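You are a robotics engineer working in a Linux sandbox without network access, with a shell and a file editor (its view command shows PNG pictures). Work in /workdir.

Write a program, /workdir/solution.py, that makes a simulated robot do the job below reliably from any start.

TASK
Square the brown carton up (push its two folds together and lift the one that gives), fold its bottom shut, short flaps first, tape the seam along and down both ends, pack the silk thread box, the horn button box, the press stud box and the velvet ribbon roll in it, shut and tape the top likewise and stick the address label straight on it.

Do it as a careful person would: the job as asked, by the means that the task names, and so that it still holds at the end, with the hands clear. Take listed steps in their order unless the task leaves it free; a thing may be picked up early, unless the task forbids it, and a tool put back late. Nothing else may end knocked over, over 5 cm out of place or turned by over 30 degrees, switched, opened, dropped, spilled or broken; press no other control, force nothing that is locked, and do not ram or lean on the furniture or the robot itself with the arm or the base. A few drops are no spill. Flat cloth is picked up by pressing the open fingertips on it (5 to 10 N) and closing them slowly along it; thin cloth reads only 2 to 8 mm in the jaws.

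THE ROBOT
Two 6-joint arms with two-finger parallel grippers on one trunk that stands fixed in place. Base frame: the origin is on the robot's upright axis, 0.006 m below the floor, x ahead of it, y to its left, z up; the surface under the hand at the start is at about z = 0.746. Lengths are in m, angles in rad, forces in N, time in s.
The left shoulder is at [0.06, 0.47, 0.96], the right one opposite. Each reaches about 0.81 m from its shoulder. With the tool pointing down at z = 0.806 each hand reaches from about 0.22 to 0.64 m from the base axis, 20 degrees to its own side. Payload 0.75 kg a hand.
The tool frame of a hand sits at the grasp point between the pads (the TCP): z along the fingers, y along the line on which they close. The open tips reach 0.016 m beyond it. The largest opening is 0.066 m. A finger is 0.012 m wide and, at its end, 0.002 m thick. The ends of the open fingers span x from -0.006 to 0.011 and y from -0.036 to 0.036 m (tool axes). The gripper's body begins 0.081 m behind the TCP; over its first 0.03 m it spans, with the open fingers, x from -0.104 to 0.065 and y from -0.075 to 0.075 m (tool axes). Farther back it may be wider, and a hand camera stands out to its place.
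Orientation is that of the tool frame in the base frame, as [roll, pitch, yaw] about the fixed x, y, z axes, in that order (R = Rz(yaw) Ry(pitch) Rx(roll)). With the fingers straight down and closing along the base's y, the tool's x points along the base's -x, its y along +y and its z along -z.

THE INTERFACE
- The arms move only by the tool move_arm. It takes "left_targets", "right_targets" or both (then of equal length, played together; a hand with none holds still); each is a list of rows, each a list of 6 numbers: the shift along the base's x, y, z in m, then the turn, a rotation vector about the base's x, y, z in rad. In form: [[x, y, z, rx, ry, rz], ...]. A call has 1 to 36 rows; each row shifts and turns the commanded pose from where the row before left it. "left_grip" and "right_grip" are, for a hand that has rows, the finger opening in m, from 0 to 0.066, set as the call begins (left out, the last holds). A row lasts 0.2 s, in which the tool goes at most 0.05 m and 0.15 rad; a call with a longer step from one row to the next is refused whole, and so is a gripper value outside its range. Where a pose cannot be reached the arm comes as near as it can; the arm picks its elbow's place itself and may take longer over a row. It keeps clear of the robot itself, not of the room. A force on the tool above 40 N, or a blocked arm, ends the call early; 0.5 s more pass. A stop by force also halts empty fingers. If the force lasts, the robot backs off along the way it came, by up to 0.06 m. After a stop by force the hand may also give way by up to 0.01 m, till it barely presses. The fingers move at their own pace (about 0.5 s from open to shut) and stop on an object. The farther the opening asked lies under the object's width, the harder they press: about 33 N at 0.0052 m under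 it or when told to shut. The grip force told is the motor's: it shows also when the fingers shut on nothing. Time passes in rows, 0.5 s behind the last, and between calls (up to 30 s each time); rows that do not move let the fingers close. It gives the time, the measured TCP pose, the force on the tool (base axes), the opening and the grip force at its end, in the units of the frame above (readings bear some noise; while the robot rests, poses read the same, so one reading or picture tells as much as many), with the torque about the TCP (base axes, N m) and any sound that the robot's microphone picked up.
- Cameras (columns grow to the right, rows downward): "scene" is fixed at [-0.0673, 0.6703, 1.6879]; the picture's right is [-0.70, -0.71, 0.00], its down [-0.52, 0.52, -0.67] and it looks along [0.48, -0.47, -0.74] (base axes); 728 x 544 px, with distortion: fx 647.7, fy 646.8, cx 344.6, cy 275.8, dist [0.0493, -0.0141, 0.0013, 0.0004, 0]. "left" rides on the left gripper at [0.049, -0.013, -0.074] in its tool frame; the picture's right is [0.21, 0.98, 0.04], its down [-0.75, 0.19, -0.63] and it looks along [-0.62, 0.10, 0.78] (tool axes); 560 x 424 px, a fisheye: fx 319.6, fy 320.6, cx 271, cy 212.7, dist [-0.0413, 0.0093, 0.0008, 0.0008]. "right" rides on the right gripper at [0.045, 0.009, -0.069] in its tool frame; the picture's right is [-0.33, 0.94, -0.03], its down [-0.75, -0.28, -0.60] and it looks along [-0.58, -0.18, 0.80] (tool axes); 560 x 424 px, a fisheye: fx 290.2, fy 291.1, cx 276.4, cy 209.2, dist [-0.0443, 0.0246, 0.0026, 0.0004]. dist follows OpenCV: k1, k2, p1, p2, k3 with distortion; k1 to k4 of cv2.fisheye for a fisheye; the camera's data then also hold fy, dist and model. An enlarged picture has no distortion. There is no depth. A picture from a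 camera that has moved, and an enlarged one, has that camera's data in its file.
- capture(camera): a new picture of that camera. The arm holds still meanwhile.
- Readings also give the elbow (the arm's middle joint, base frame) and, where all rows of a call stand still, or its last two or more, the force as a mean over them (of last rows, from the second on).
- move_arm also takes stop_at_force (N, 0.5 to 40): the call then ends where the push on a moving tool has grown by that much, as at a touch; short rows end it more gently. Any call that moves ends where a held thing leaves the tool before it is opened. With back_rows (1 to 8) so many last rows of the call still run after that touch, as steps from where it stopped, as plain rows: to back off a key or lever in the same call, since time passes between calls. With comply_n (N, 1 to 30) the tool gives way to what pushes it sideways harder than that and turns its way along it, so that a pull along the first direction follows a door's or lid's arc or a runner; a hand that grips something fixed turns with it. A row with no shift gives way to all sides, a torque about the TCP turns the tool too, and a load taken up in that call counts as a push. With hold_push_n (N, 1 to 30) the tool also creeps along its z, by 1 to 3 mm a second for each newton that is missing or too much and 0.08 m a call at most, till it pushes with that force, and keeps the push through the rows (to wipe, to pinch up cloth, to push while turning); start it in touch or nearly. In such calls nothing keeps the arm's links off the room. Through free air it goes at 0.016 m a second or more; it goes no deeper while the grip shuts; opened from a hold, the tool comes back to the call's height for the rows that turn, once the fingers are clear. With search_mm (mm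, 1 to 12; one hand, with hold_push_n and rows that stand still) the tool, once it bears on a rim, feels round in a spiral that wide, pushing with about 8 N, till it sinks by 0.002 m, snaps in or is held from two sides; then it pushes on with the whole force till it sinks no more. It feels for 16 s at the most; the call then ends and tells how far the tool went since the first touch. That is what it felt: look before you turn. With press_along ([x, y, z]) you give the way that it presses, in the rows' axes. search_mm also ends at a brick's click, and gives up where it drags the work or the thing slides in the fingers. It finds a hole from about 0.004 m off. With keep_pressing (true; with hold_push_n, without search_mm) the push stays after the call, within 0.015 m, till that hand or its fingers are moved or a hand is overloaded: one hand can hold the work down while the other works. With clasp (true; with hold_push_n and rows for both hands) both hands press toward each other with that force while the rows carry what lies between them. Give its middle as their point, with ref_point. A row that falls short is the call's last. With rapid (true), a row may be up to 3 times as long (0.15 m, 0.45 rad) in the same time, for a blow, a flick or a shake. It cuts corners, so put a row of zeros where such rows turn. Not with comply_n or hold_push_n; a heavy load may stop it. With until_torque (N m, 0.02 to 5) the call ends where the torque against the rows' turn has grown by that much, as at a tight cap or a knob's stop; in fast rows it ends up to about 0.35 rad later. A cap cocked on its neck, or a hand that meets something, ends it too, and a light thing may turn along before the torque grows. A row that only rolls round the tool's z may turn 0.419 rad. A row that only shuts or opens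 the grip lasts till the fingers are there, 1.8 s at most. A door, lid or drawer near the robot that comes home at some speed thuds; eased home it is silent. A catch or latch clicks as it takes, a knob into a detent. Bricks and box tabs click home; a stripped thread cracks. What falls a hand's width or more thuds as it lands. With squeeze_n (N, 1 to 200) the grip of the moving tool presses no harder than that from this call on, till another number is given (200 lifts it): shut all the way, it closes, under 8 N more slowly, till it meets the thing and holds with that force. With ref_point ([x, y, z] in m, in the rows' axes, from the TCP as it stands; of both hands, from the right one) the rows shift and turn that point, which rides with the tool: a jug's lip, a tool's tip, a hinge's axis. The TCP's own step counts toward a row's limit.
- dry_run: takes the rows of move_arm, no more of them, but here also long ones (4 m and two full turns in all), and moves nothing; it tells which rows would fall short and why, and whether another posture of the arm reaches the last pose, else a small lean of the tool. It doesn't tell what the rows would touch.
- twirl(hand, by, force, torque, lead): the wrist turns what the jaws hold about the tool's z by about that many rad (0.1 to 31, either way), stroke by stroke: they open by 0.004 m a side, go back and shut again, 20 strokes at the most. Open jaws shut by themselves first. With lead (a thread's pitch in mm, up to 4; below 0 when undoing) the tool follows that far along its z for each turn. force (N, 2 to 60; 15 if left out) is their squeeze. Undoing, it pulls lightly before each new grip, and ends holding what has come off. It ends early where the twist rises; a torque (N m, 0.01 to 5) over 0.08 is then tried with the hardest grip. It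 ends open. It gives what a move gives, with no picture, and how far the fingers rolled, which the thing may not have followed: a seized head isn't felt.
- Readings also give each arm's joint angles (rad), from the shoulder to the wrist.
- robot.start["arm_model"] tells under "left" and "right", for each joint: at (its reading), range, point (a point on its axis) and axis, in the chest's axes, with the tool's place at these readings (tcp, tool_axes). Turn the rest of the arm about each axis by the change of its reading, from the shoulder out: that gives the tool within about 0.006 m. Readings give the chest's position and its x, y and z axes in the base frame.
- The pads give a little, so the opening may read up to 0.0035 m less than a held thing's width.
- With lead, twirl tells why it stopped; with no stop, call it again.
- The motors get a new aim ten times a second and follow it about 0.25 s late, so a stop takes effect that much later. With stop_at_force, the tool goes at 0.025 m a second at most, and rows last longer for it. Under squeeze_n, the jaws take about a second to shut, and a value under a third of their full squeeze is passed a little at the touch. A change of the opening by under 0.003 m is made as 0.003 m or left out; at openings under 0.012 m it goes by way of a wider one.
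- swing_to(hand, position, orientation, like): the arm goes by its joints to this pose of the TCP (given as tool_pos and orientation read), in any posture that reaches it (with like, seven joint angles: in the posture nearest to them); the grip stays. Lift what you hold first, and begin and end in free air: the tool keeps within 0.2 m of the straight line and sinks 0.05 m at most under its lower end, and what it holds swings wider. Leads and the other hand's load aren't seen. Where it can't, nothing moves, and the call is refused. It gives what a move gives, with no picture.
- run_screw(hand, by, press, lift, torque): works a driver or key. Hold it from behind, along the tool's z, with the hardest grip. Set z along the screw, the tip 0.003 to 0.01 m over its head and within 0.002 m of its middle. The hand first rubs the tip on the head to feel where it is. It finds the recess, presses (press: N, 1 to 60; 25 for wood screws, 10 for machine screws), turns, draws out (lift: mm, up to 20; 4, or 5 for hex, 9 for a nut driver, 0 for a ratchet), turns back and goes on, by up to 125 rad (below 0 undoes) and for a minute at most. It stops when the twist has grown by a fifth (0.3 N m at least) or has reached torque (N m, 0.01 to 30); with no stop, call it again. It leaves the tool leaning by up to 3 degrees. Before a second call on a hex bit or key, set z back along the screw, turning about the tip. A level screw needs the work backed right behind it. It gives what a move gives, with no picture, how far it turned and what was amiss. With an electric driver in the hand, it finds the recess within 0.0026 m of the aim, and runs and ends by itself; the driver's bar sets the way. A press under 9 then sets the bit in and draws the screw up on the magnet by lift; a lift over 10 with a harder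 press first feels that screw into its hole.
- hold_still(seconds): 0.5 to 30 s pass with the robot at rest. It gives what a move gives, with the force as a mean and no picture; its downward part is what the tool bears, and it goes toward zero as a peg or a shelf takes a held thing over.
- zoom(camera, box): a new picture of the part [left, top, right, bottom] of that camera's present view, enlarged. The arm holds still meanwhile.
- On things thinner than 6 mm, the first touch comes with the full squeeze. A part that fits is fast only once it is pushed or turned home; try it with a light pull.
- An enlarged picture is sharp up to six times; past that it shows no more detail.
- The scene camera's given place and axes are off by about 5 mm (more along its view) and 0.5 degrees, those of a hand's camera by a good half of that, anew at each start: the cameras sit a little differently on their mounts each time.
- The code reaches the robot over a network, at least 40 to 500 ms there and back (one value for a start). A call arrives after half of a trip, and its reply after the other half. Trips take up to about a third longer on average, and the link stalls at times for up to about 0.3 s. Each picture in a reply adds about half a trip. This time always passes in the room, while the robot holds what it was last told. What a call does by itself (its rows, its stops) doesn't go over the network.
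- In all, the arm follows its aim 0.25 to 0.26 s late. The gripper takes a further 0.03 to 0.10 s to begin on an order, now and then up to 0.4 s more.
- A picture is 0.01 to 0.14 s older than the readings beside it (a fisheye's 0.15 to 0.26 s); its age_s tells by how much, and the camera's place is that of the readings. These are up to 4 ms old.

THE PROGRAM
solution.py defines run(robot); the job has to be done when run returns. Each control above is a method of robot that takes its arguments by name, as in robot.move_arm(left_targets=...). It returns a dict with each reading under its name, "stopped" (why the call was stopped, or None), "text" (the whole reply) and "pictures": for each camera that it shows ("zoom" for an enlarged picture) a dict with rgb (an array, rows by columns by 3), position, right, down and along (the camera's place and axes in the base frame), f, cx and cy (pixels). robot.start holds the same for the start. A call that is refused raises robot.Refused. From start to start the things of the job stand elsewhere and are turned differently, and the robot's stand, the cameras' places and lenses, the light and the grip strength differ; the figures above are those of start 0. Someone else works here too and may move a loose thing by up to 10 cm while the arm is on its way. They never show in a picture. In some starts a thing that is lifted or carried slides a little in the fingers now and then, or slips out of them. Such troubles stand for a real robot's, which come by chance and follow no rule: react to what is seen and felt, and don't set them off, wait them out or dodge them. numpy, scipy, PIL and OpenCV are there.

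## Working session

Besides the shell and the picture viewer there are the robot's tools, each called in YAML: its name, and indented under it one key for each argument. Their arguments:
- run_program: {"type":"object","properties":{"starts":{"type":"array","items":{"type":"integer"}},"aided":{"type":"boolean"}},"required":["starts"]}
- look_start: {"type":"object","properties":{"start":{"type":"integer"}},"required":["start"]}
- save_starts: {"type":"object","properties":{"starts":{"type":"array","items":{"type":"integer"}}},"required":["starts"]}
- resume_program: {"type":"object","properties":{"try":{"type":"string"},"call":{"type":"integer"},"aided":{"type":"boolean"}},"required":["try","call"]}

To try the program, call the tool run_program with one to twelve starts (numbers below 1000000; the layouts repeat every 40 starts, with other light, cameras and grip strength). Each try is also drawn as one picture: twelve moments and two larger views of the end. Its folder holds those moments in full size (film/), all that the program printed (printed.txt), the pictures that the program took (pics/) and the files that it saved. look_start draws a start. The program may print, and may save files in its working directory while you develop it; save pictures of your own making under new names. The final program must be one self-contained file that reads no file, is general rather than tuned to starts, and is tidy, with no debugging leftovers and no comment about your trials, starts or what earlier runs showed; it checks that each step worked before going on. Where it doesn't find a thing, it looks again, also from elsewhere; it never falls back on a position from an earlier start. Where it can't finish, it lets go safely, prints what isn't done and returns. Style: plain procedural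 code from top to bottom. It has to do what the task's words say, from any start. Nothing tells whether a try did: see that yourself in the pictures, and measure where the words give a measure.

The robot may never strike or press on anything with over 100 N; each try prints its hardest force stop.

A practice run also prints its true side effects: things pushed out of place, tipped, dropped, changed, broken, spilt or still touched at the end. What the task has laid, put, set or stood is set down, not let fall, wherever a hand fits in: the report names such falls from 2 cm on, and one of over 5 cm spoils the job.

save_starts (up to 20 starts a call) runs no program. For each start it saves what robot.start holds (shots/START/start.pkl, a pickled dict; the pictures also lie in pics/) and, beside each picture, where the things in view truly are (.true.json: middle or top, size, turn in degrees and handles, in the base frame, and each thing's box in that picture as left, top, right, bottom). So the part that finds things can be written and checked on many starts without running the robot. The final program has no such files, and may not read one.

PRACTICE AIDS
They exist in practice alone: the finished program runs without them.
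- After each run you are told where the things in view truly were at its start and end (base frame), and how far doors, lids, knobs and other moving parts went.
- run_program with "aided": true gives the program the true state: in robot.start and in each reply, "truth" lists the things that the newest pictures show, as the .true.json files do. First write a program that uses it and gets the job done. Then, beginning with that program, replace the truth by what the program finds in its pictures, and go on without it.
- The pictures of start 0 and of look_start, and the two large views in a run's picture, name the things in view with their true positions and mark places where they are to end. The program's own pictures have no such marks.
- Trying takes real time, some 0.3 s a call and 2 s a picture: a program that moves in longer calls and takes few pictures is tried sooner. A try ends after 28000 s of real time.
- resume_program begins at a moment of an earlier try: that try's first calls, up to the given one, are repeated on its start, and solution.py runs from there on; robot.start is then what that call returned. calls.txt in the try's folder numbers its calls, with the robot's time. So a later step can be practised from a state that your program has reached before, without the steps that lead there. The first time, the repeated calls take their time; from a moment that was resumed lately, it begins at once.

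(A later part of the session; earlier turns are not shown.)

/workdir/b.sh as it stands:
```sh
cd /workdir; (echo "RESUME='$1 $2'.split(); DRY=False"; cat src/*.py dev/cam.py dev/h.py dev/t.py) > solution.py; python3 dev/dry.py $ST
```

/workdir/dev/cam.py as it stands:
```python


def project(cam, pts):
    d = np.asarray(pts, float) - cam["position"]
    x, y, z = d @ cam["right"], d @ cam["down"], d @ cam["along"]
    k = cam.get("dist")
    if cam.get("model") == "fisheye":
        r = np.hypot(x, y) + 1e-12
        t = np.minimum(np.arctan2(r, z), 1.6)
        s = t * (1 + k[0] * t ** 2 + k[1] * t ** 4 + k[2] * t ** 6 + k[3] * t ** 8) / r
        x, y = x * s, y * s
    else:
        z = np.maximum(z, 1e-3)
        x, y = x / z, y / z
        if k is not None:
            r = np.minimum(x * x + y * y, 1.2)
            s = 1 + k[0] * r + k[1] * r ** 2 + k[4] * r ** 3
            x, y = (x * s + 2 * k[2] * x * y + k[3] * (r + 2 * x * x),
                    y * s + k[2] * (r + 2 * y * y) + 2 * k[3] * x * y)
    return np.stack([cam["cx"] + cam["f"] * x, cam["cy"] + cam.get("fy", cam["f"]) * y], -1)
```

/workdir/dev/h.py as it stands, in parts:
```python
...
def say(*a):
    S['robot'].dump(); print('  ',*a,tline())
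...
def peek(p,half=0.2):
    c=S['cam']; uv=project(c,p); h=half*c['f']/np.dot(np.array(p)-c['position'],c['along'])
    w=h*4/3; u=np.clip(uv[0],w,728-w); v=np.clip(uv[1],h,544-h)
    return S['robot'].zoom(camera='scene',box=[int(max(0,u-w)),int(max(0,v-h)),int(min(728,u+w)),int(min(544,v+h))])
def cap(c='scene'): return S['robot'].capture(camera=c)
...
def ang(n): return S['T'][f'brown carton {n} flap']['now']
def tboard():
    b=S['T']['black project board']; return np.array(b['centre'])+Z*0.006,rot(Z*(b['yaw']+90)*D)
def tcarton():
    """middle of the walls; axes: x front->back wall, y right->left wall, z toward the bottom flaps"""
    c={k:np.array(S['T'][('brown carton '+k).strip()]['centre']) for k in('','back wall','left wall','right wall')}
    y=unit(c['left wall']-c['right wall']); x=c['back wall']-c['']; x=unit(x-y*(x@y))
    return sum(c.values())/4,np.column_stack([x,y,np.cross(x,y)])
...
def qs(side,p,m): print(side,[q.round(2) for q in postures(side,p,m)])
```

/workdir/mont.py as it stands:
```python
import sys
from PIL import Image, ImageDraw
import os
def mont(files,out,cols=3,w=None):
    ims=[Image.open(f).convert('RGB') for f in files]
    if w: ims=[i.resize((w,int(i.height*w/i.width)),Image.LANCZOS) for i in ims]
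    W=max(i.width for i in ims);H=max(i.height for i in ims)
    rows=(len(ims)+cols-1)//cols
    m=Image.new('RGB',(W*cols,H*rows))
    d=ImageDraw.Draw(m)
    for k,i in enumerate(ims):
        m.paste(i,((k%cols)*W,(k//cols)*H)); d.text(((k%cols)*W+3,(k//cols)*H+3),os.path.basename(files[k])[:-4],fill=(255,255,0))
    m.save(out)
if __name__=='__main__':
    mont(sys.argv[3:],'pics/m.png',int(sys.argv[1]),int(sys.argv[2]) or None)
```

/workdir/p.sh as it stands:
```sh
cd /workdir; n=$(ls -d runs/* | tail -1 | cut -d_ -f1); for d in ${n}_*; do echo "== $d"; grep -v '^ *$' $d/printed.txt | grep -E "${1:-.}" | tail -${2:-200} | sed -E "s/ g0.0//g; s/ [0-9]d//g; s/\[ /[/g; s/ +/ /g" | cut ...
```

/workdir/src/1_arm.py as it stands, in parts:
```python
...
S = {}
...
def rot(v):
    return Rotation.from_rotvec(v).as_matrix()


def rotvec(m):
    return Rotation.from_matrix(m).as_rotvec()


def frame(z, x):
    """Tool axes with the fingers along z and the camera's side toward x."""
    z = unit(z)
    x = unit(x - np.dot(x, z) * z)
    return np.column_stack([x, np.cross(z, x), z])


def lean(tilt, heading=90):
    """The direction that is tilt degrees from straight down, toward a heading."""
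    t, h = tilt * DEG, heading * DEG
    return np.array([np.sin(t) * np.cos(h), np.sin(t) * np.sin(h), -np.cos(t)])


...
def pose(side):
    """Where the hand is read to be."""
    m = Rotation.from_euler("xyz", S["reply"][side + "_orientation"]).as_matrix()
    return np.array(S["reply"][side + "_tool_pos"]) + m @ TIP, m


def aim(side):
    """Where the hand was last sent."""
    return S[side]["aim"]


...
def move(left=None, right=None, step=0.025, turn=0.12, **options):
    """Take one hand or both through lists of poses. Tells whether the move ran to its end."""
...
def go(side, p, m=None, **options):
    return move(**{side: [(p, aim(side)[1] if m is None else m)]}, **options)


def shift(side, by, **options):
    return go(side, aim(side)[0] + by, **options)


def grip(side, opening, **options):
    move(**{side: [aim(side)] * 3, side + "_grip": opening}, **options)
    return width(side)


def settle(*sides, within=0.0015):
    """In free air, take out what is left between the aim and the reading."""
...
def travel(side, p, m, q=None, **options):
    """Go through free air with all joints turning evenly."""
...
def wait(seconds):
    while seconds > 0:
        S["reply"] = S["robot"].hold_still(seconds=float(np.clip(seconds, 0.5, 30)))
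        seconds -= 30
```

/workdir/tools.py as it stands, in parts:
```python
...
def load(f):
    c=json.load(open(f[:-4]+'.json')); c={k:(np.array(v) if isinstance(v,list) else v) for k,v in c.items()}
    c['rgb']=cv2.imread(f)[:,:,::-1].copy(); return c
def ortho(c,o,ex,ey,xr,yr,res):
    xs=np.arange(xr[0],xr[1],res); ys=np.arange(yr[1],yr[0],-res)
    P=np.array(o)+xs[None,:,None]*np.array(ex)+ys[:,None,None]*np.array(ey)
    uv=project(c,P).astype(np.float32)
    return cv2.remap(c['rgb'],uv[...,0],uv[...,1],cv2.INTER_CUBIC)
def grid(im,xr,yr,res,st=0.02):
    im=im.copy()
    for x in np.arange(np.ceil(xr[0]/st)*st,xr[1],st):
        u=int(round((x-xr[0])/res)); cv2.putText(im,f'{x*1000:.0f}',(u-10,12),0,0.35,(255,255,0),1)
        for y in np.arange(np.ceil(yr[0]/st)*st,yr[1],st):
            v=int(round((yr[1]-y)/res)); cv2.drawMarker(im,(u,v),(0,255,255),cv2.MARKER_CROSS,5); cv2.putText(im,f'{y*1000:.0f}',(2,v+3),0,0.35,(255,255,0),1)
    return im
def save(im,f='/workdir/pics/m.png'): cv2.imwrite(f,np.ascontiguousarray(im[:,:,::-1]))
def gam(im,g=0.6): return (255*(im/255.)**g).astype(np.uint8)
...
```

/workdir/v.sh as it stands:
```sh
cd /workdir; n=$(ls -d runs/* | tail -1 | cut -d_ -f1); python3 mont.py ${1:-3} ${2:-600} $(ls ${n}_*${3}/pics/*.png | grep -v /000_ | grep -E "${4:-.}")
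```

View /workdir/pics/m.png

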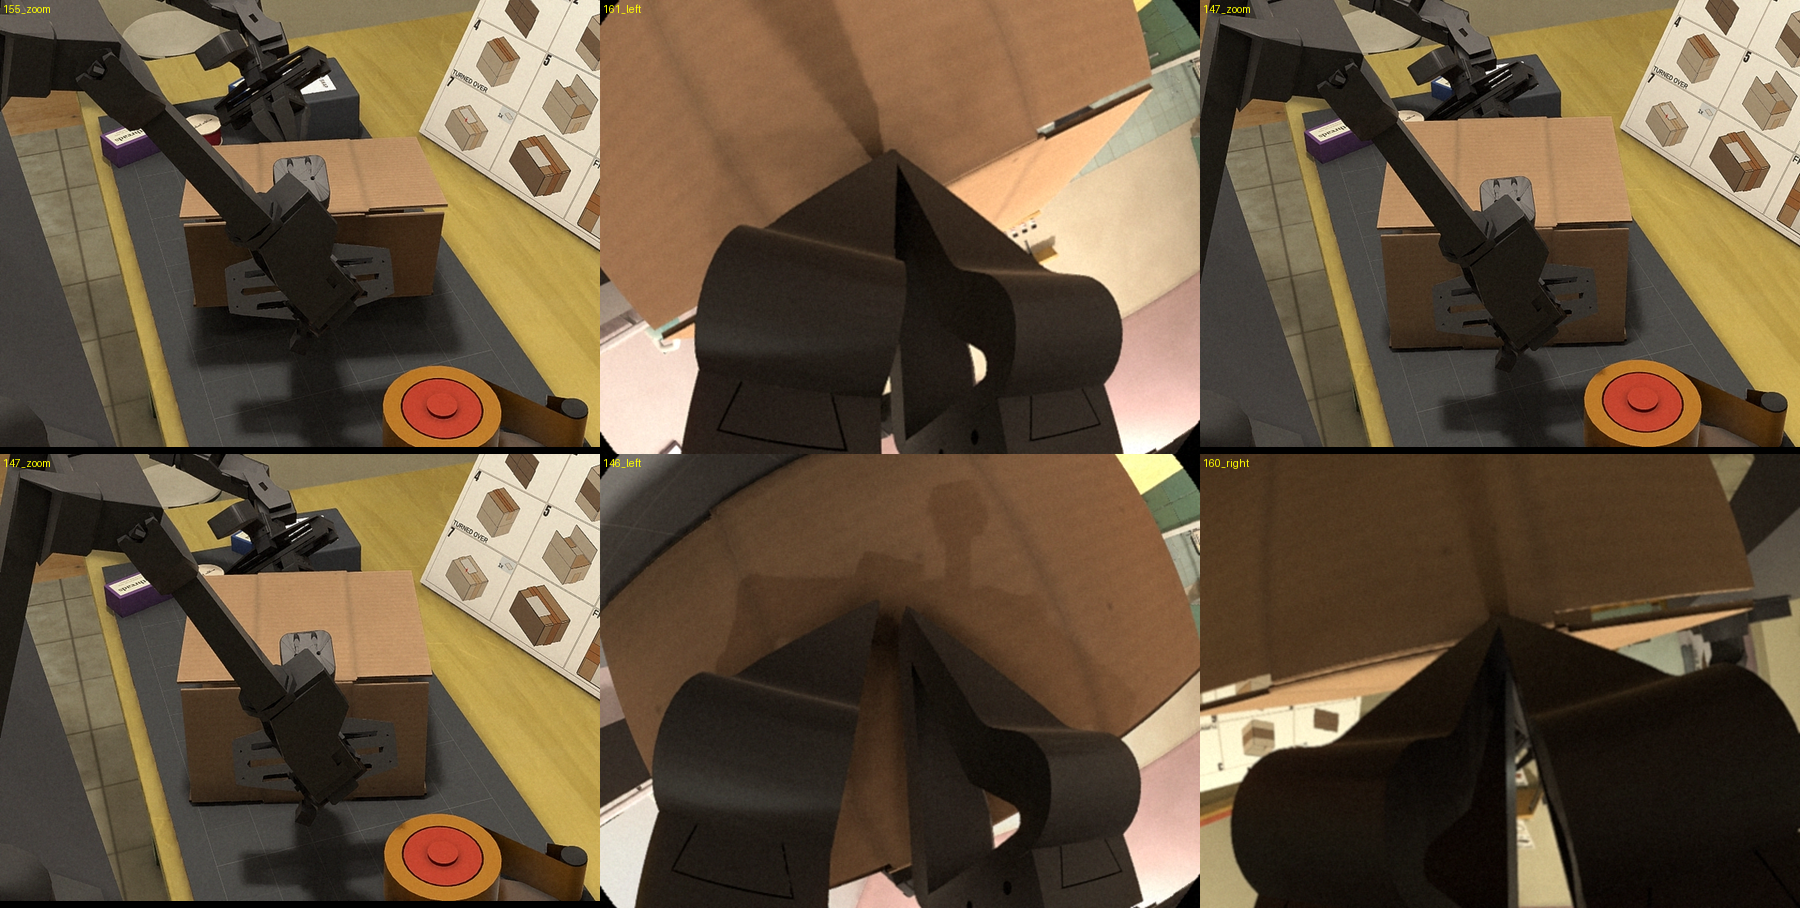

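```bash
cd /workdir && grep -l "gunat(" runs/*/solution.py | xargs -n1 dirname | while read d; do n=$(sed -n '/^def main/,$p' $d/solution.py | grep -c gun); [ $n -gt 0 ] && echo $d $(ls $d/pics | grep png | grep -v 000_ | tr '\n' ' '); done; python3 -c "
from tools import *
from scipy.spatial.transform import Rotation
G=Rotation.from_rotvec([0,0,np.radians(10)]).as_matrix()
ims=[]
for f in ['shots/0/pics/000_right.png','shots/0/pics/000_scene.png']:
    c=load(f); xr=(-0.18,0.18); yr=(-0.09,0.09)
    ims.append(grid(gam(ortho(c,[0.476,-0.604,0.80],G[:,0],G[:,1],xr,yr,0.0005)),xr,yr,0.0005))
save(np.hstack(ims))
"
```

```text
runs/014_start7 018_right.png 021_right.png 022_zoom.png 026_zoom.png 036_zoom.png 037_right.png 041_zoom.png 044_zoom.png 048_zoom.png
runs/015_start7 050_zoom.png 068_zoom.png 072_zoom.png 074_zoom.png 095_zoom.png 098_zoom.png 101_zoom.png 120_zoom.png 123_zoom.png 126_zoom.png
```

View /workdir/pics/m.png

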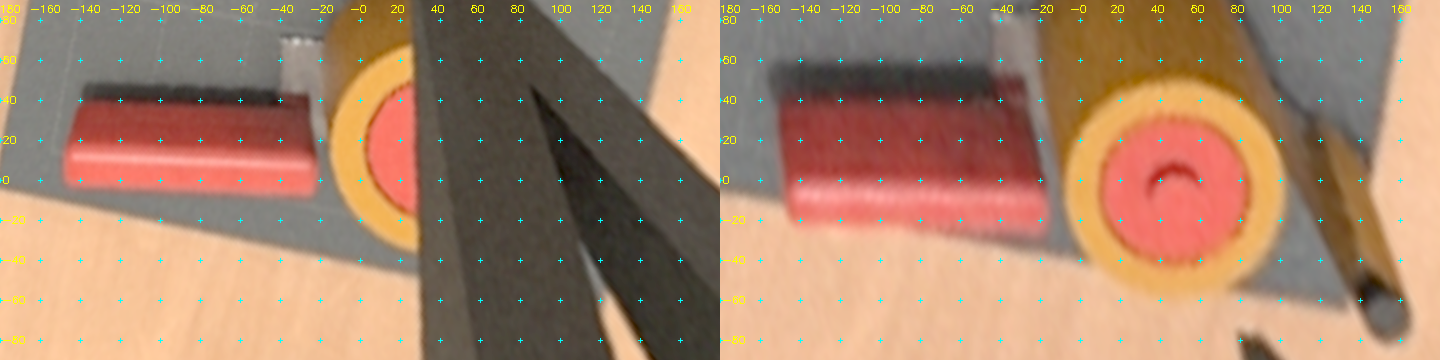

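```bash
cd /workdir && python3 mont.py 4 470 runs/014_start7/pics/{018_right,036_zoom,037_right,048_zoom}.png runs/015_start7/pics/{068,072,098,123}_zoom.png; sed -n '/^def main/,$p' runs/014_start7/solution.py; sed -n '/^def main/,$p' runs/015_start7/solution.py; grep "gun in" runs/015_start7/printed.txt | head -12
```

```text
def main(robot):
    o,C=flat(); print(S['T']['red tape gun']); gunfit(); phi=20
    a=o+C@[0,-0.30,0.012+0.010]; p,m=gunat(a+Z*0.1,phi,-6)
    swing('right',p,m,like=like('right',ik('right',p,m)[0])); truth(); gunfit(); cap('right'); zoom(a+Z*0.15,0.2)
    fine('right',*gunat(a+Z*0.02,phi,-6)); zoom(a+Z*0.05,0.1); gunfit()
    for i in range(14):
        r=go('right',S['right'][0]-Z*0.005); truth(quiet=True); gunfit()
        if r['right_contact_force'][2]>8: break
    zoom(a+Z*0.05,0.1); cap('right')
    for i in range(6):
        r=go('right',S['right'][0]+C@Y*0.02,step=0.008); truth(); gunfit()
        if i%2: zoom(a+Z*0.05+Y*0.07,0.12)
def main(robot):
    o,C=flat()
    go('right',S['right'][0]+Z*0.06)
    for phi in (20,-10,-40):
        a=o+C@[0.03,-0.075,0.012+0.010]
        fine('right',*gunat(a+Z*0.02,phi,84)); truth(quiet=True); gunfit()
        fine('right',*gunat(a+Z*0.01,phi,84),n=1)
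        for i in range(14):
            r=go('right',S['right'][0]-Z*0.005)
            if r['right_contact_force'][2]>6: break
        truth(quiet=True); gunfit()
        for i in range(4):
            r=go('right',S['right'][0]-C@X*0.025,step=0.008); truth(); gunfit()
            if i%2: zoom(a+Z*0.05,0.12)
        go('right',S['right'][0]+Z*0.04); zoom(a+Z*0.05,0.12)
   gun in tool [ 4.4 31.  -6.5] roller [ 0.478 -0.121  0.777] [-0.177 -0.015  0.089] axis [-0.55 -0.83  0.05] res 2e-05
   gun in tool [ 6.  29.3 -6.4] roller [ 0.48  -0.113  0.776] [-0.177 -0.019  0.083] axis [-0.54 -0.84  0.03] res 1e-05
   gun in tool [ 5.3 29.8 -7.1] roller [ 0.471 -0.118  0.776] [-0.177 -0.016  0.085] axis [-0.52 -0.85  0.03] res 1e-05
   gun in tool [ 5.4 29.9 -7.3] roller [ 0.447 -0.116  0.776] [-0.177 -0.015  0.085] axis [-0.52 -0.85  0.03] res 1e-05
   gun in tool [ 5.3 30.  -7.4] roller [ 0.423 -0.116  0.777] [-0.176 -0.013  0.085] axis [-0.52 -0.85  0.03] res 3e-05
   gun in tool [ 5.3 30.  -7.2] roller [ 0.397 -0.113  0.776] [-0.177 -0.014  0.085] axis [-0.52 -0.85  0.03] res 1e-05
   gun in tool [ 5.7 29.7 -7.3] roller [ 0.496 -0.078  0.788] [-0.183 -0.011  0.086] axis [-0.09 -1.    0.  ] res 2e-05
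   gun in tool [ 5.5 25.1 -1.1] roller [ 0.472 -0.075  0.775] [-0.187 -0.031  0.071] axis [-0.15 -0.99  0.03] res 2e-05
   gun in tool [ 3.7 24.9  0.5] roller [ 0.443 -0.071  0.776] [-0.186 -0.035  0.071] axis [-0.18 -0.98  0.05] res 0.00015
   gun in tool [ 3.5 24.8  0.4] roller [ 0.419 -0.069  0.775] [-0.186 -0.036  0.071] axis [-0.19 -0.98  0.05] res 1e-05
   gun in tool [ 4.4 24.7  0.4] roller [ 0.393 -0.069  0.775] [-0.187 -0.036  0.069] axis [-0.17 -0.98  0.05] res 2e-05
   gun in tool [ 4.1 24.7  0.4] roller [ 0.368 -0.068  0.775] [-0.187 -0.036  0.069] axis [-0.17 -0.98  0.05] res 2e-05
```

View /workdir/pics/m.png

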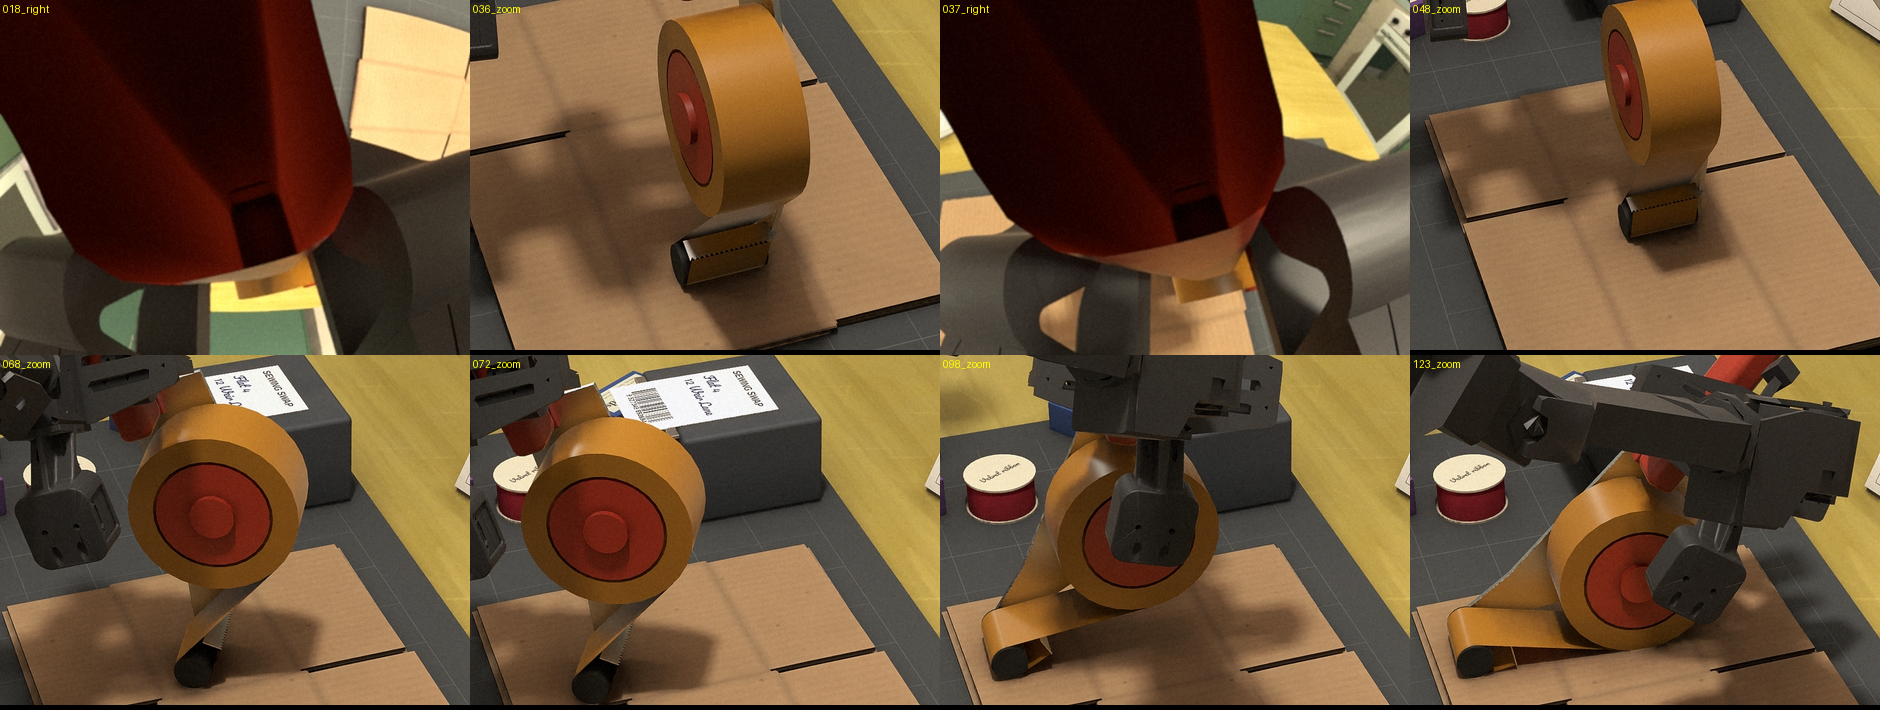

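```bash
cd /workdir && cat > dev/t.py <<'EOF'
def main(robot):
    cap(); c,K=tcarton(); x,y=K[:,0],K[:,1]
    M={-1:frame(lean(40,75),Y),1:frame(lean(40,-65),-Y)}
    def arc(s,t,r=0.05): return (c-s*x*0.0765+s*y*0.01+Z*0.0505+r*(s*x*np.sin(t*D)+Z*np.cos(t*D))+0.004*(Z*np.sin(t*D)-s*x*np.cos(t*D)),M[s])
    move([(aim('left')[0]+Z*0.08,aim('left')[1])],[(aim('right')[0]+Z*0.08,aim('right')[1])])
    travel('right',arc(-1,-25)[0]+Z*0.07,M[-1],right_grip=0); travel('left',arc(1,-25)[0]+Z*0.07,M[1],left_grip=0)
    def sweep(a,b,r=0.05,step=0.01,k=1): 
        ts=np.linspace(a,b,int(abs(b-a)/8)+2); move([arc(1,t,r) for t in ts],[arc(-1,t,r) for t in ts],step=step)
    sweep(-25,-20)
    for t in (5,20,35,50,70,92):
        sweep(t-15,t)
        if t==35: peek(c+Z*0.05,0.2)
        if t>30 and ang('front bottom')<t-40 and not DRY: break
    wait(8); peek(c+Z*0.05,0.2); sweep(t,20); peek(c+Z*0.05,0.2)
EOF
sh b.sh 040_start9 81
```

```text
END 99 383
```

resume_program:
  try: "040_start9"
  call: 81
  aided: true

```text
start 9: the program ran to its end; ended at 387 s after 16 calls; force stops 1, the hardest at 40 N; side effects: swap carton front bottom is still touched; swap carton back bottom is still touched; picture: runs/041_start9/film.png
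truly, at the start (base frame, m): brown carton middle [0.449, -0.078, 0.745], turned -93.0 degrees; silk thread box middle [0.343, 0.147, 0.76], turned -145.0 degrees; brown carton inside top [0.405, -0.076, 0.821], turned -93.0 degrees; horn button box middle [0.376, 0.245, 0.759], turned 87.0 degrees; press stud box middle [0.566, 0.259, 0.757], turned 161.0 degrees; velvet ribbon roll middle [0.427, 0.128, 0.757], turned 50.0 degrees; address label middle [0.535, 0.143, 0.818], turned -93.0 degrees; label feeder middle [0.561, 0.142, 0.78], turned -93.0 degrees; brown carton front bottom flap middle [0.361, -0.074, 0.745], turned to 0.0 degrees (shut 90.0, open 0.0); brown carton left bottom flap middle [0.366, -0.044, 0.751], turned to 0.0 degrees (shut 90.0, open 0.0); brown carton back bottom flap middle [0.353, -0.223, 0.754], turned to 0.0 degrees (shut 90.0, open 0.0); brown carton left wall middle [0.451, -0.048, 0.751], turned to 2.0 degrees (shut 90.0, open 0.0); brown carton right bottom flap middle [0.356, -0.254, 0.747], turned to -0.0 degrees (shut 90.0, open 0.0); black project board middle [0.441, -0.153, 0.737], turned -93.0 degrees; brown carton back wall middle [0.442, -0.228, 0.754], turned to 178.0 degrees (shut 90.0, open 0.0); brown carton right wall middle [0.44, -0.258, 0.747], turned to 2.0 degrees (shut 90.0, open 0.0)
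truly, at the end (base frame, m): brown carton middle [0.339, -0.101, 0.877], turned -109.0 degrees; silk thread box middle [0.343, 0.147, 0.76], turned -145.0 degrees; brown carton inside top [0.412, -0.126, 0.92], turned -109.0 degrees; horn button box middle [0.376, 0.245, 0.759], turned 87.0 degrees; press stud box middle [0.566, 0.259, 0.757], turned 161.0 degrees; velvet ribbon roll middle [0.427, 0.128, 0.757], turned 50.0 degrees; address label middle [0.535, 0.143, 0.818], turned -93.0 degrees; brown carton front bottom flap middle [0.343, -0.102, 0.966], turned to 3.9 degrees (shut 90.0, open 0.0); brown carton back bottom flap middle [0.482, -0.151, 0.964], turned to 4.9 degrees (shut 90.0, open 0.0); brown carton left bottom flap middle [0.437, -0.054, 0.946], turned to 53.2 degrees (shut 90.0, open 0.0); brown carton right bottom flap middle [0.389, -0.196, 0.94], turned to 62.1 degrees (shut 90.0, open 0.0); brown carton back wall middle [0.484, -0.151, 0.875], turned to 90.4 degrees (shut 90.0, open 0.0); brown carton left wall middle [0.446, -0.025, 0.876], turned to 89.5 degrees (shut 90.0, open 0.0); brown carton right wall middle [0.377, -0.227, 0.876], turned to 89.5 degrees (shut 90.0, open 0.0); brown carton front top flap middle [0.339, -0.101, 0.788], turned to 1.3 degrees (shut 90.0, open 0.0); brown carton back top flap middle [0.483, -0.151, 0.786], turned to 0.3 degrees (shut 90.0, open 0.0)
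truly, parts that move: brown carton front bottom flap turns from 90 (shut) to 0 (open) degrees: 0 at the start, 0 to 4.6 on the way, 3.9 at the end; brown carton left bottom flap turns from 90 (shut) to 0 (open) degrees: 0 at the start, 0 to 89.9 on the way, 53.2 at the end; brown carton back bottom flap turns from 90 (shut) to 0 (open) degrees: 0 at the start, -0.1 to 5 on the way, 4.9 at the end; brown carton left wall turns from 90 (shut) to 0 (open) degrees: 2 at the start, 2 to 90.4 on the way, 89.5 at the end; brown carton right bottom flap turns from 90 (shut) to 0 (open) degrees: -0 at the start, -0.2 to 120.6 on the way, 62.1 at the end; brown carton back wall turns from 90 (shut) to 0 (open) degrees: 178 at the start, 89.6 to 178 on the way, 90.4 at the end; brown carton right wall turns from 90 (shut) to 0 (open) degrees: 2 at the start, 2 to 90.4 on the way, 89.5 at the end; brown carton left top flap turns from 90 (shut) to 0 (open) degrees: -0 at the start, -0 to -0 on the way, -0 at the end
```

```bash
cd /workdir && sh p.sh; sh v.sh 3 500 "" zoom
```

```text
== runs/041_start9
83 L[414 -26 1042] e[0 2 -2] F[-8 10 -5] R[402 -217 1038] e[-1 -2 2] F[1 0 -4] 
84 R[492 -152 1035] e[90 64 -1] 141d F[-5 -2 0] 
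85 R[514 -144 1035] e[1 -1 2] F[-6 -3 -1] 
86 L[340 -83 1031] e[-73 -55 -13] 166d F[7 -13 3] 
87 L[312 -101 1031] e[-1 2 -3] F[6 -12 3] 
88 L[317 -102 964] e[0 1 -1] F[-5 10 -2] R[509 -142 965] e[0 1 0] F[11 4 0] | W88.7 c[335,-113,869] y-96 t90 LB=53 RB=62 
89 L[333 -106 968] e[-5 -1 -2] F[-8 12 0] R[492 -145 971] e[5 -4 1] F[12 1 1] | W90.4 c[334,-109,869] y-103 t90 BB=4 FB=5 LB=53 RB=62 
90 L[332 -112 967] e[-19 -5 -1] F[-17 18 0] R[488 -153 975] e[13 -14 7] F[20 -3 3] | W89.9 c[336,-110,869] y-106 t89 BB=4 FB=4 LB=53 RB=62 
91 L[332 -118 964] e[-32 -10 1] F[-24 23 3] R[485 -160 975] e[22 -22 13] F[27 -6 7] | W89.6 c[338,-111,869] y-109 t89 BB=5 FB=4 FT=3 LB=53 RB=62 
93 L[336 -122 964] e[0 0 0] F[3 -6 5] R[488 -169 975] e[0 0 0] F[-4 -3 -2] stopped in row 3 (left hand): the force on the tool passed its limit at 40 N (the readings are from after the stop); the comm
96 L[336 -110 971] e[-15 -4 4] F[-1 -9 -1] R[489 -152 979] e[14 -12 11] F[1 -8 -1] | W89.5 c[339,-101,877] y-109 t91 BB=5 FB=4 LB=53 RB=62 
END 97 387
```

View /workdir/pics/m.png

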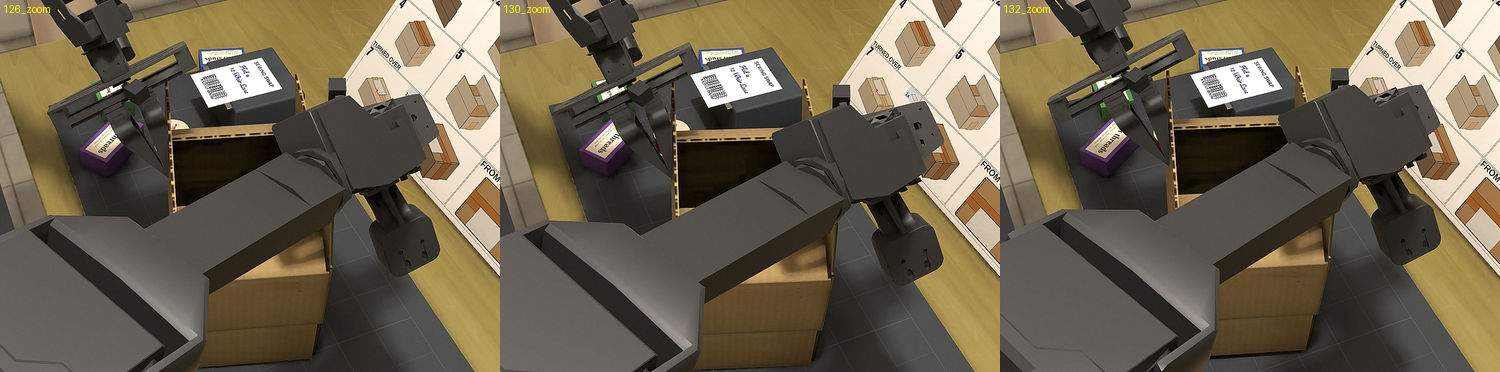

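```bash
cd /workdir && cat > dev/t.py <<'EOF'
def main(robot):
    cap(); move([(aim('left')[0]+Z*0.08+Y*0.2,aim('left')[1])],[(aim('right')[0]+Z*0.03,aim('right')[1])])
    for s in (1,-1):
        cap(); c,K=tcarton(); x,y=K[:,0],K[:,1]
        m=K@rot(Y*6*D)@rot(X*(-8 if s>0 else 15)*D)@frame(-Z,X)
        h=c-s*y*0.1065+Z*0.0465-x*0.014
        at=lambda d,z:h+s*y*d/1000+Z*z/1000
        go('right',at(35,60),m); go('right',at(35,0),step=0.008); go('right',at(30,-20),step=0.005)
        go('right',at(24,-30),step=0.005); go('right',at(18,-35),step=0.005); go('right',at(12,-35),step=0.005); wait(10); peek(c+Z*0.05,0.2)
        move(right=[(at(35,0),m),(at(35,60),m)]); wait(5); say()
EOF
sh b.sh 040_start9 81
```

```text
END 105 371
```

resume_program:
  try: "040_start9"
  call: 81
  aided: true

```text
start 9: the program ran to its end; ended at 401 s after 24 calls; force stops 0; side effects: none; picture: runs/042_start9/film.png
truly, at the start (base frame, m): brown carton middle [0.449, -0.078, 0.745], turned -93.0 degrees; silk thread box middle [0.343, 0.147, 0.76], turned -145.0 degrees; brown carton inside top [0.405, -0.076, 0.821], turned -93.0 degrees; horn button box middle [0.376, 0.245, 0.759], turned 87.0 degrees; press stud box middle [0.566, 0.259, 0.757], turned 161.0 degrees; velvet ribbon roll middle [0.427, 0.128, 0.757], turned 50.0 degrees; address label middle [0.535, 0.143, 0.818], turned -93.0 degrees; label feeder middle [0.561, 0.142, 0.78], turned -93.0 degrees; brown carton front bottom flap middle [0.361, -0.074, 0.745], turned to 0.0 degrees (shut 90.0, open 0.0); brown carton left bottom flap middle [0.366, -0.044, 0.751], turned to 0.0 degrees (shut 90.0, open 0.0); brown carton back bottom flap middle [0.353, -0.223, 0.754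], turned to 0.0 degrees (shut 90.0, open 0.0); brown carton left wall middle [0.451, -0.048, 0.751], turned to 2.0 degrees (shut 90.0, open 0.0); brown carton right bottom flap middle [0.356, -0.254, 0.747], turned to -0.0 degrees (shut 90.0, open 0.0); black project board middle [0.441, -0.153, 0.737], turned -93.0 degrees; brown carton back wall middle [0.442, -0.228, 0.754], turned to 178.0 degrees (shut 90.0, open 0.0); brown carton right wall middle [0.44, -0.258, 0.747], turned to 2.0 degrees (shut 90.0, open 0.0)
truly, at the end (base frame, m): brown carton middle [0.335, -0.122, 0.869], turned -95.0 degrees; silk thread box middle [0.343, 0.147, 0.76], turned -145.0 degrees; brown carton inside top [0.412, -0.129, 0.914], turned -95.0 degrees; horn button box middle [0.376, 0.245, 0.759], turned 87.0 degrees; press stud box middle [0.566, 0.259, 0.757], turned 161.0 degrees; velvet ribbon roll middle [0.427, 0.128, 0.757], turned 50.0 degrees; address label middle [0.535, 0.143, 0.818], turned -93.0 degrees; brown carton left bottom flap middle [0.417, -0.062, 0.921], turned to 82.1 degrees (shut 90.0, open 0.0); brown carton front bottom flap middle [0.336, -0.122, 0.958], turned to 1.0 degrees (shut 90.0, open 0.0); brown carton back bottom flap middle [0.488, -0.139, 0.958], turned to -0.1 degrees (shut 90.0, open 0.0); brown carton left wall middle [0.422, -0.024, 0.869], turned to 88.7 degrees (shut 90.0, open 0.0); brown carton right bottom flap middle [0.406, -0.199, 0.921], turned to 83.2 degrees (shut 90.0, open 0.0); brown carton back wall middle [0.488, -0.139, 0.869], turned to 91.3 degrees (shut 90.0, open 0.0); brown carton right wall middle [0.402, -0.237, 0.869], turned to 88.7 degrees (shut 90.0, open 0.0); brown carton left top flap middle [0.422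, -0.024, 0.785], turned to 0.0 degrees (shut 90.0, open 0.0); brown carton front top flap middle [0.336, -0.122, 0.781], turned to 0.8 degrees (shut 90.0, open 0.0)
truly, parts that move: brown carton front bottom flap turns from 90 (shut) to 0 (open) degrees: 0 at the start, 0 to 1 on the way, 1 at the end; brown carton left bottom flap turns from 90 (shut) to 0 (open) degrees: 0 at the start, 0 to 136 on the way, 82.1 at the end; brown carton back bottom flap turns from 90 (shut) to 0 (open) degrees: 0 at the start, -0.1 to 0 on the way, -0.1 at the end; brown carton left wall turns from 90 (shut) to 0 (open) degrees: 2 at the start, 2 to 88.7 on the way, 88.7 at the end; brown carton right bottom flap turns from 90 (shut) to 0 (open) degrees: -0 at the start, -0 to 138 on the way, 83.2 at the end; brown carton back wall turns from 90 (shut) to 0 (open) degrees: 178 at the start, 91.3 to 178 on the way, 91.3 at the end; brown carton right wall turns from 90 (shut) to 0 (open) degrees: 2 at the start, 2 to 88.7 on the way, 88.7 at the end; brown carton left top flap turns from 90 (shut) to 0 (open) degrees: -0 at the start, -0 to -0 on the way, 0 at the end
```

```bash
cd /workdir && sh p.sh
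```

```text
== runs/042_start9
83 L[410 174 1042] e[-3 2 -2] F[8 -6 2] R[404 -216 987] e[2 -1 1] F[1 0 -6] 
85 R[392 -193 977] e[1 0 1] F[-7 -6 -3] 
86 R[392 -192 918] e[0 0 2] F[3 2 6] | W88.7 c[337,-114,870] y-96 t90 LB=53 RB=90 
87 R[392 -196 901] e[1 2 5] F[1 1 8] | W88.7 c[337,-114,869] y-96 t90 LB=53 RB=120 
88 R[392 -202 889] e[1 2 3] F[5 6 4] | W88.7 c[337,-119,873] y-96 t90 LB=53 RB=136 
89 R[392 -208 887] e[2 2 6] F[6 7 3] | W88.7 c[336,-126,878] y-96 t90 LB=53 RB=137 
90 R[391 -214 887] e[2 2 6] F[8 6 3] | W88.7 c[335,-131,882] y-96 t90 LB=53 RB=138 
93 R[391 -190 980] e[-1 2 4] F[0 0 -5] | W88.7 c[333,-135,869] y-95 t90 LB=53 RB=83 
96 R[402 -70 979] e[1 1 3] F[-7 -6 -1] 
97 R[400 -71 921] e[-1 0 6] F[1 0 6] | W88.7 c[333,-135,870] y-95 t90 LB=83 RB=83 
98 R[401 -66 901] e[0 0 6] F[2 0 7] | W88.7 c[334,-133,872] y-95 t90 LB=113 RB=83 
99 R[402 -59 893] e[0 1 7] F[-6 -8 5] | W88.7 c[334,-131,873] y-95 t90 LB=129 RB=83 
100 R[403 -54 888] e[0 0 7] F[-6 -8 4] | W88.7 c[335,-127,876] y-95 t90 LB=136 RB=83 
101 R[404 -48 887] e[1 0 7] F[-8 -8 2] | W88.7 c[335,-120,880] y-95 t90 LB=136 RB=83 
104 R[403 -71 979] e[2 0 3] F[0 1 -4] | W88.7 c[335,-122,869] y-95 t90 LB=82 RB=83 
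END 105 401
```

```bash
cd /workdir && cat > dev/t.py <<'EOF'
def main(robot):
    cap(); c,K=tcarton(); x,y=K[:,0],K[:,1]
    M={-1:frame(lean(40,90),Y),1:frame(lean(40,-65),-Y)}
    def arc(s,t,r=0.058): return (c-s*x*0.0765+Z*0.0505+r*(s*x*np.sin(t*D)+Z*np.cos(t*D))+0.004*(Z*np.sin(t*D)-s*x*np.cos(t*D)),M[s])
    shift('right',Z*0.06-Y*0.08)
    travel('right',arc(-1,-20)[0]+Z*0.07,M[-1],right_grip=0); travel('left',arc(1,-20)[0]+Z*0.07,M[1],left_grip=0)
    def sweep(a,b,step=0.01,k=1): 
        ts=np.linspace(a,b,int(abs(b-a)/8)+2); r=lambda t:np.interp(t,[20,80],[0.06,0.05]); move([arc(1,t,r(t)) for t in ts],[arc(-1,t,r(t)) for t in ts],step=step)
    sweep(-20,-20)
    for t in (15,30,45,60,75,95):
        sweep(t-15,t)
        if t>30 and ang('front bottom')<t-25 and not DRY: break
    wait(8); peek(c+Z*0.05,0.2); sweep(t,0); peek(c+Z*0.05,0.2)
EOF
sh b.sh 042_start9 105
```

```text
END 122 440
```

resume_program:
  try: "042_start9"
  call: 105
  aided: true

```text
start 9: the program ran to its end; ended at 447 s after 17 calls; force stops 0; side effects: none; picture: runs/043_start9/film.png
truly, at the start (base frame, m): brown carton middle [0.449, -0.078, 0.745], turned -93.0 degrees; silk thread box middle [0.343, 0.147, 0.76], turned -145.0 degrees; brown carton inside top [0.405, -0.076, 0.821], turned -93.0 degrees; horn button box middle [0.376, 0.245, 0.759], turned 87.0 degrees; press stud box middle [0.566, 0.259, 0.757], turned 161.0 degrees; velvet ribbon roll middle [0.427, 0.128, 0.757], turned 50.0 degrees; address label middle [0.535, 0.143, 0.818], turned -93.0 degrees; label feeder middle [0.561, 0.142, 0.78], turned -93.0 degrees; brown carton front bottom flap middle [0.361, -0.074, 0.745], turned to 0.0 degrees (shut 90.0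, open 0.0); brown carton left bottom flap middle [0.366, -0.044, 0.751], turned to 0.0 degrees (shut 90.0, open 0.0); brown carton back bottom flap middle [0.353, -0.223, 0.754], turned to 0.0 degrees (shut 90.0, open 0.0); brown carton left wall middle [0.451, -0.048, 0.751], turned to 2.0 degrees (shut 90.0, open 0.0); brown carton right bottom flap middle [0.356, -0.254, 0.747], turned to -0.0 degrees (shut 90.0, open 0.0); black project board middle [0.441, -0.153, 0.737], turned -93.0 degrees; brown carton back wall middle [0.442, -0.228, 0.754], turned to 178.0 degrees (shut 90.0, open 0.0); brown carton right wall middle [0.44, -0.258, 0.747], turned to 2.0 degrees (shut 90.0, open 0.0)
truly, at the end (base frame, m): brown carton middle [0.342, -0.117, 0.869], turned -99.0 degrees; silk thread box middle [0.343, 0.147, 0.76], turned -145.0 degrees; horn button box middle [0.376, 0.245, 0.759], turned 87.0 degrees; press stud box middle [0.566, 0.259, 0.757], turned 161.0 degrees; velvet ribbon roll middle [0.427, 0.128, 0.757], turned 50.0 degrees; address label middle [0.535, 0.143, 0.818], turned -93.0 degrees; brown carton front bottom flap middle [0.371, -0.122, 0.944], turned to 51.6 degrees (shut 90.0, open 0.0); brown carton back bottom flap middle [0.465, -0.142, 0.946], turned to 48.3 degrees (shut 90.0, open 0.0); brown carton left bottom flap middle [0.427, -0.064, 0.917], turned to 88.6 degrees (shut 90.0, open 0.0); brown carton right bottom flap middle [0.408, -0.2, 0.917], turned to 88.5 degrees (shut 90.0, open 0.0); brown carton back wall middle [0.493, -0.146, 0.869], turned to 92.2 degrees (shut 90.0, open 0.0); brown carton left wall middle [0.434, -0.026, 0.869], turned to 87.8 degrees (shut 90.0, open 0.0); brown carton right wall middle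 [0.401, -0.237, 0.869], turned to 87.8 degrees (shut 90.0, open 0.0); brown carton back top flap middle [0.492, -0.146, 0.781], turned to 1.0 degrees (shut 90.0, open 0.0); brown carton left top flap middle [0.434, -0.026, 0.785], turned to 0.0 degrees (shut 90.0, open 0.0); brown carton right top flap middle [0.401, -0.237, 0.785], turned to -0.0 degrees (shut 90.0, open 0.0)
truly, parts that move: brown carton front bottom flap turns from 90 (shut) to 0 (open) degrees: 0 at the start, 0 to 88.9 on the way, 51.6 at the end; brown carton left bottom flap turns from 90 (shut) to 0 (open) degrees: 0 at the start, 0 to 136 on the way, 88.6 at the end; brown carton back bottom flap turns from 90 (shut) to 0 (open) degrees: 0 at the start, -0.1 to 83.4 on the way, 48.3 at the end; brown carton left wall turns from 90 (shut) to 0 (open) degrees: 2 at the start, 2 to 91.3 on the way, 87.8 at the end; brown carton right bottom flap turns from 90 (shut) to 0 (open) degrees: -0 at the start, -0 to 138 on the way, 88.5 at the end; brown carton back wall turns from 90 (shut) to 0 (open) degrees: 178 at the start, 88.7 to 178 on the way, 92.2 at the end; brown carton right wall turns from 90 (shut) to 0 (open) degrees: 2 at the start, 2 to 91.3 on the way, 87.8 at the end; brown carton left top flap turns from 90 (shut) to 0 (open) degrees: -0 at the start, -0 to -0 on the way, 0 at the end
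```

```bash
cd /workdir && sh p.sh
```

```text
== runs/043_start9
107 R[400 -150 1036] e[-2 1 1] F[8 7 2] 
108 R[488 -138 1040] e[87 13 5] 146d F[-8 -4 -2] 
109 R[512 -140 1044] e[0 0 1] F[-9 -4 -2] 
110 L[371 -28 1047] e[-42 -199 3] 179d F[-5 8 -2] 
111 L[311 -120 1044] e[-1 1 2] F[-6 12 -4] 
112 L[311 -120 972] e[-1 1 -2] F[1 -3 3] R[512 -141 975] e[0 -2 0] F[1 0 3] 
113 L[339 -126 979] e[-8 -1 0] F[-10 14 0] R[481 -141 980] e[5 -5 2] F[14 3 1] | W91.3 c[337,-123,869] y-99 t90 BB=11 FB=8 LB=82 RB=83 
114 L[348 -130 977] e[-14 -4 5] F[-13 15 0] R[468 -142 976] e[6 -7 4] F[14 1 3] | W90.0 c[341,-124,869] y-99 t90 BB=23 FB=15 LB=83 RB=83 
115 L[354 -134 973] e[-18 -7 11] F[-14 14 5] R[463 -142 975] e[12 -7 13] F[18 1 6] | W89.9 c[340,-124,869] y-99 t90 BB=26 FB=26 LB=83 RB=84 
116 L[365 -137 964] e[-14 -9 14] F[-10 7 4] R[450 -138 963] e[6 -4 13] F[10 1 5] | W89.9 c[340,-124,869] y-99 t90 BB=43 FB=42 LB=86 RB=86 
117 L[374 -135 950] e[-10 -8 14] F[-2 -5 10] R[443 -135 945] e[3 -2 8] F[3 0 8] | W89.8 c[340,-124,869] y-99 t90 BB=61 FB=61 LB=88 RB=88 
118 L[382 -132 933] e[-4 -4 14] F[0 -5 9] R[439 -132 926] e[1 0 7] F[2 -2 8] | W88.5 c[342,-120,869] y-99 t90 BB=82 FB=85 LB=90 RB=89 
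121 L[331 -123 976] e[-1 0 -4] F[7 -14 1] R[491 -140 980] e[-1 -2 1] F[-9 -3 -2] | W87.8 c[342,-117,869] y-99 t90 BB=48 FB=52 LB=89 RB=88 
END 122 447
```

```bash
cd /workdir && cat >> dev/h.py <<'EOF'
def gunframe():
    o,B=tboard(); return o+B@[0.007,-0.321,0],B@rot(Z*10*D)
def gunaxes(u,phi):
    c,s=np.cos(phi*D),np.sin(phi*D); return np.column_stack([-c*Z+s*u,-s*Z-c*u,np.cross(Z,u)])
def gunfit(keep=True):
    if DRY: return
    t=S['T']['red tape gun']; p,m=pose('right'); G0=m@S['Gt']
    h=np.array(t['handles'][0]) if 'handles' in t else None
    def res(v):
        G=rot(v)@G0; r=[np.arccos(G[2,2])-t['tilt']*D,np.cross(G[:,0],[np.cos(t['yaw']*D),np.sin(t['yaw']*D),0])[2],*(v*0.02)]
        if h is not None: r+=list((h-t['centre']-G@[-0.094,-0.017,0])/0.095)
        else: r+=list(np.cross(G[:,1],G0[:,1])*0.2)
        return r
    s=least_squares(res,np.zeros(3)); G=rot(s.x)@G0; R=t['centre']+G@[0.141,-0.051,0]
    d=np.degrees(rotvec(G0.T@G)).round().astype(int)
    if keep: S['Gt']=m.T@G; S['R']=m.T@(R-p)
    c,K=tcarton(); say('gun slip',d,'roller in carton',(K.T@(R-c)*1000).round().astype(int),'axis',(K.T@G[:,2]).round(2),'H' if h is not None else '')
    return R,G
def gunat(a,u,phi):
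    m=gunaxes(u,phi)@S['Gt'].T
    return a-m@S['R'],m
def takegun():
    g,G=gunframe(); m=G@frame(lean(32,0),-X); p=g+G@[-0.04,-0.017,0.014]
    travel('right',p+Z*0.15,m,right_grip=0.05); go('right',p+Z*0.05); settle('right'); cap('right'); go('right',p,step=0.008); grip('right',0)
    p,m=pose('right'); S['Gt']=m.T@G; S['R']=m.T@(g+G@[0.141,-0.051,0.029]-p)
    shift('right',Z*0.03,step=0.006); shift('right',Z*0.2); cap('right'); gunfit()
EOF
cat > dev/t.py <<'EOF'
def main(robot):
    cap(); c,K=tcarton(); x,y=K[:,0],K[:,1]; top=c+Z*0.0525
    move([(aim('left')[0]+Z*0.05+Y*0.08,aim('left')[1])],[(aim('right')[0]+Z*0.05-Y*0.15,aim('right')[1])])
    mL=K@frame(lean(45,-90),-Y)
    go('left',top+y*0.085+Z*0.07,mL,left_grip=0.05); settle('left'); go('left',top+y*0.085-Z*0.012,step=0.008)
    takegun()
    c,K=tcarton(); x,y=K[:,0],K[:,1]; top=c+Z*0.0525
    at=lambda s,h,phi:gunat(top+y*s/1000+Z*h/1000,y,phi)
    if DRY:
        for a in((-150,-45,40),(-120,12,30),(-50,12,10),(0,12,0),(108,12,-30),(120,-40,-45)): qs('right',*at(*a))
    p,m=at(-170,0,40); travel('right',p,m); cap(); gunfit(); move(right=[at(-135,-45,40)]); settle('right'); peek(top-y*0.1,0.2); gunfit()
EOF
V=1 sh b.sh 043_start9 122 | grep -E "^right|END|Trouble|Error"
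```

```text
right [array([ 0.04, -0.58,  2.74,  2.27,  0.23,  1.55]), array([ 0.04, -0.58,  2.74, -0.87, -0.23, -1.59])]
right [array([ 0.47, -0.63,  2.44, -0.8 ,  0.39, -1.63]), array([ 0.47, -0.63,  2.44,  2.34, -0.39,  1.51])]
right [array([ 0.94, -0.22,  1.97, -1.01,  0.99, -1.54]), array([ 0.94, -0.22,  1.97,  2.13, -0.99,  1.6 ])]
right [array([ 1.06,  0.07,  1.6 , -1.  ,  1.22, -1.68]), array([ 1.06,  0.07,  1.6 ,  2.14, -1.22,  1.46])]
right []
right []
END 147 486
```

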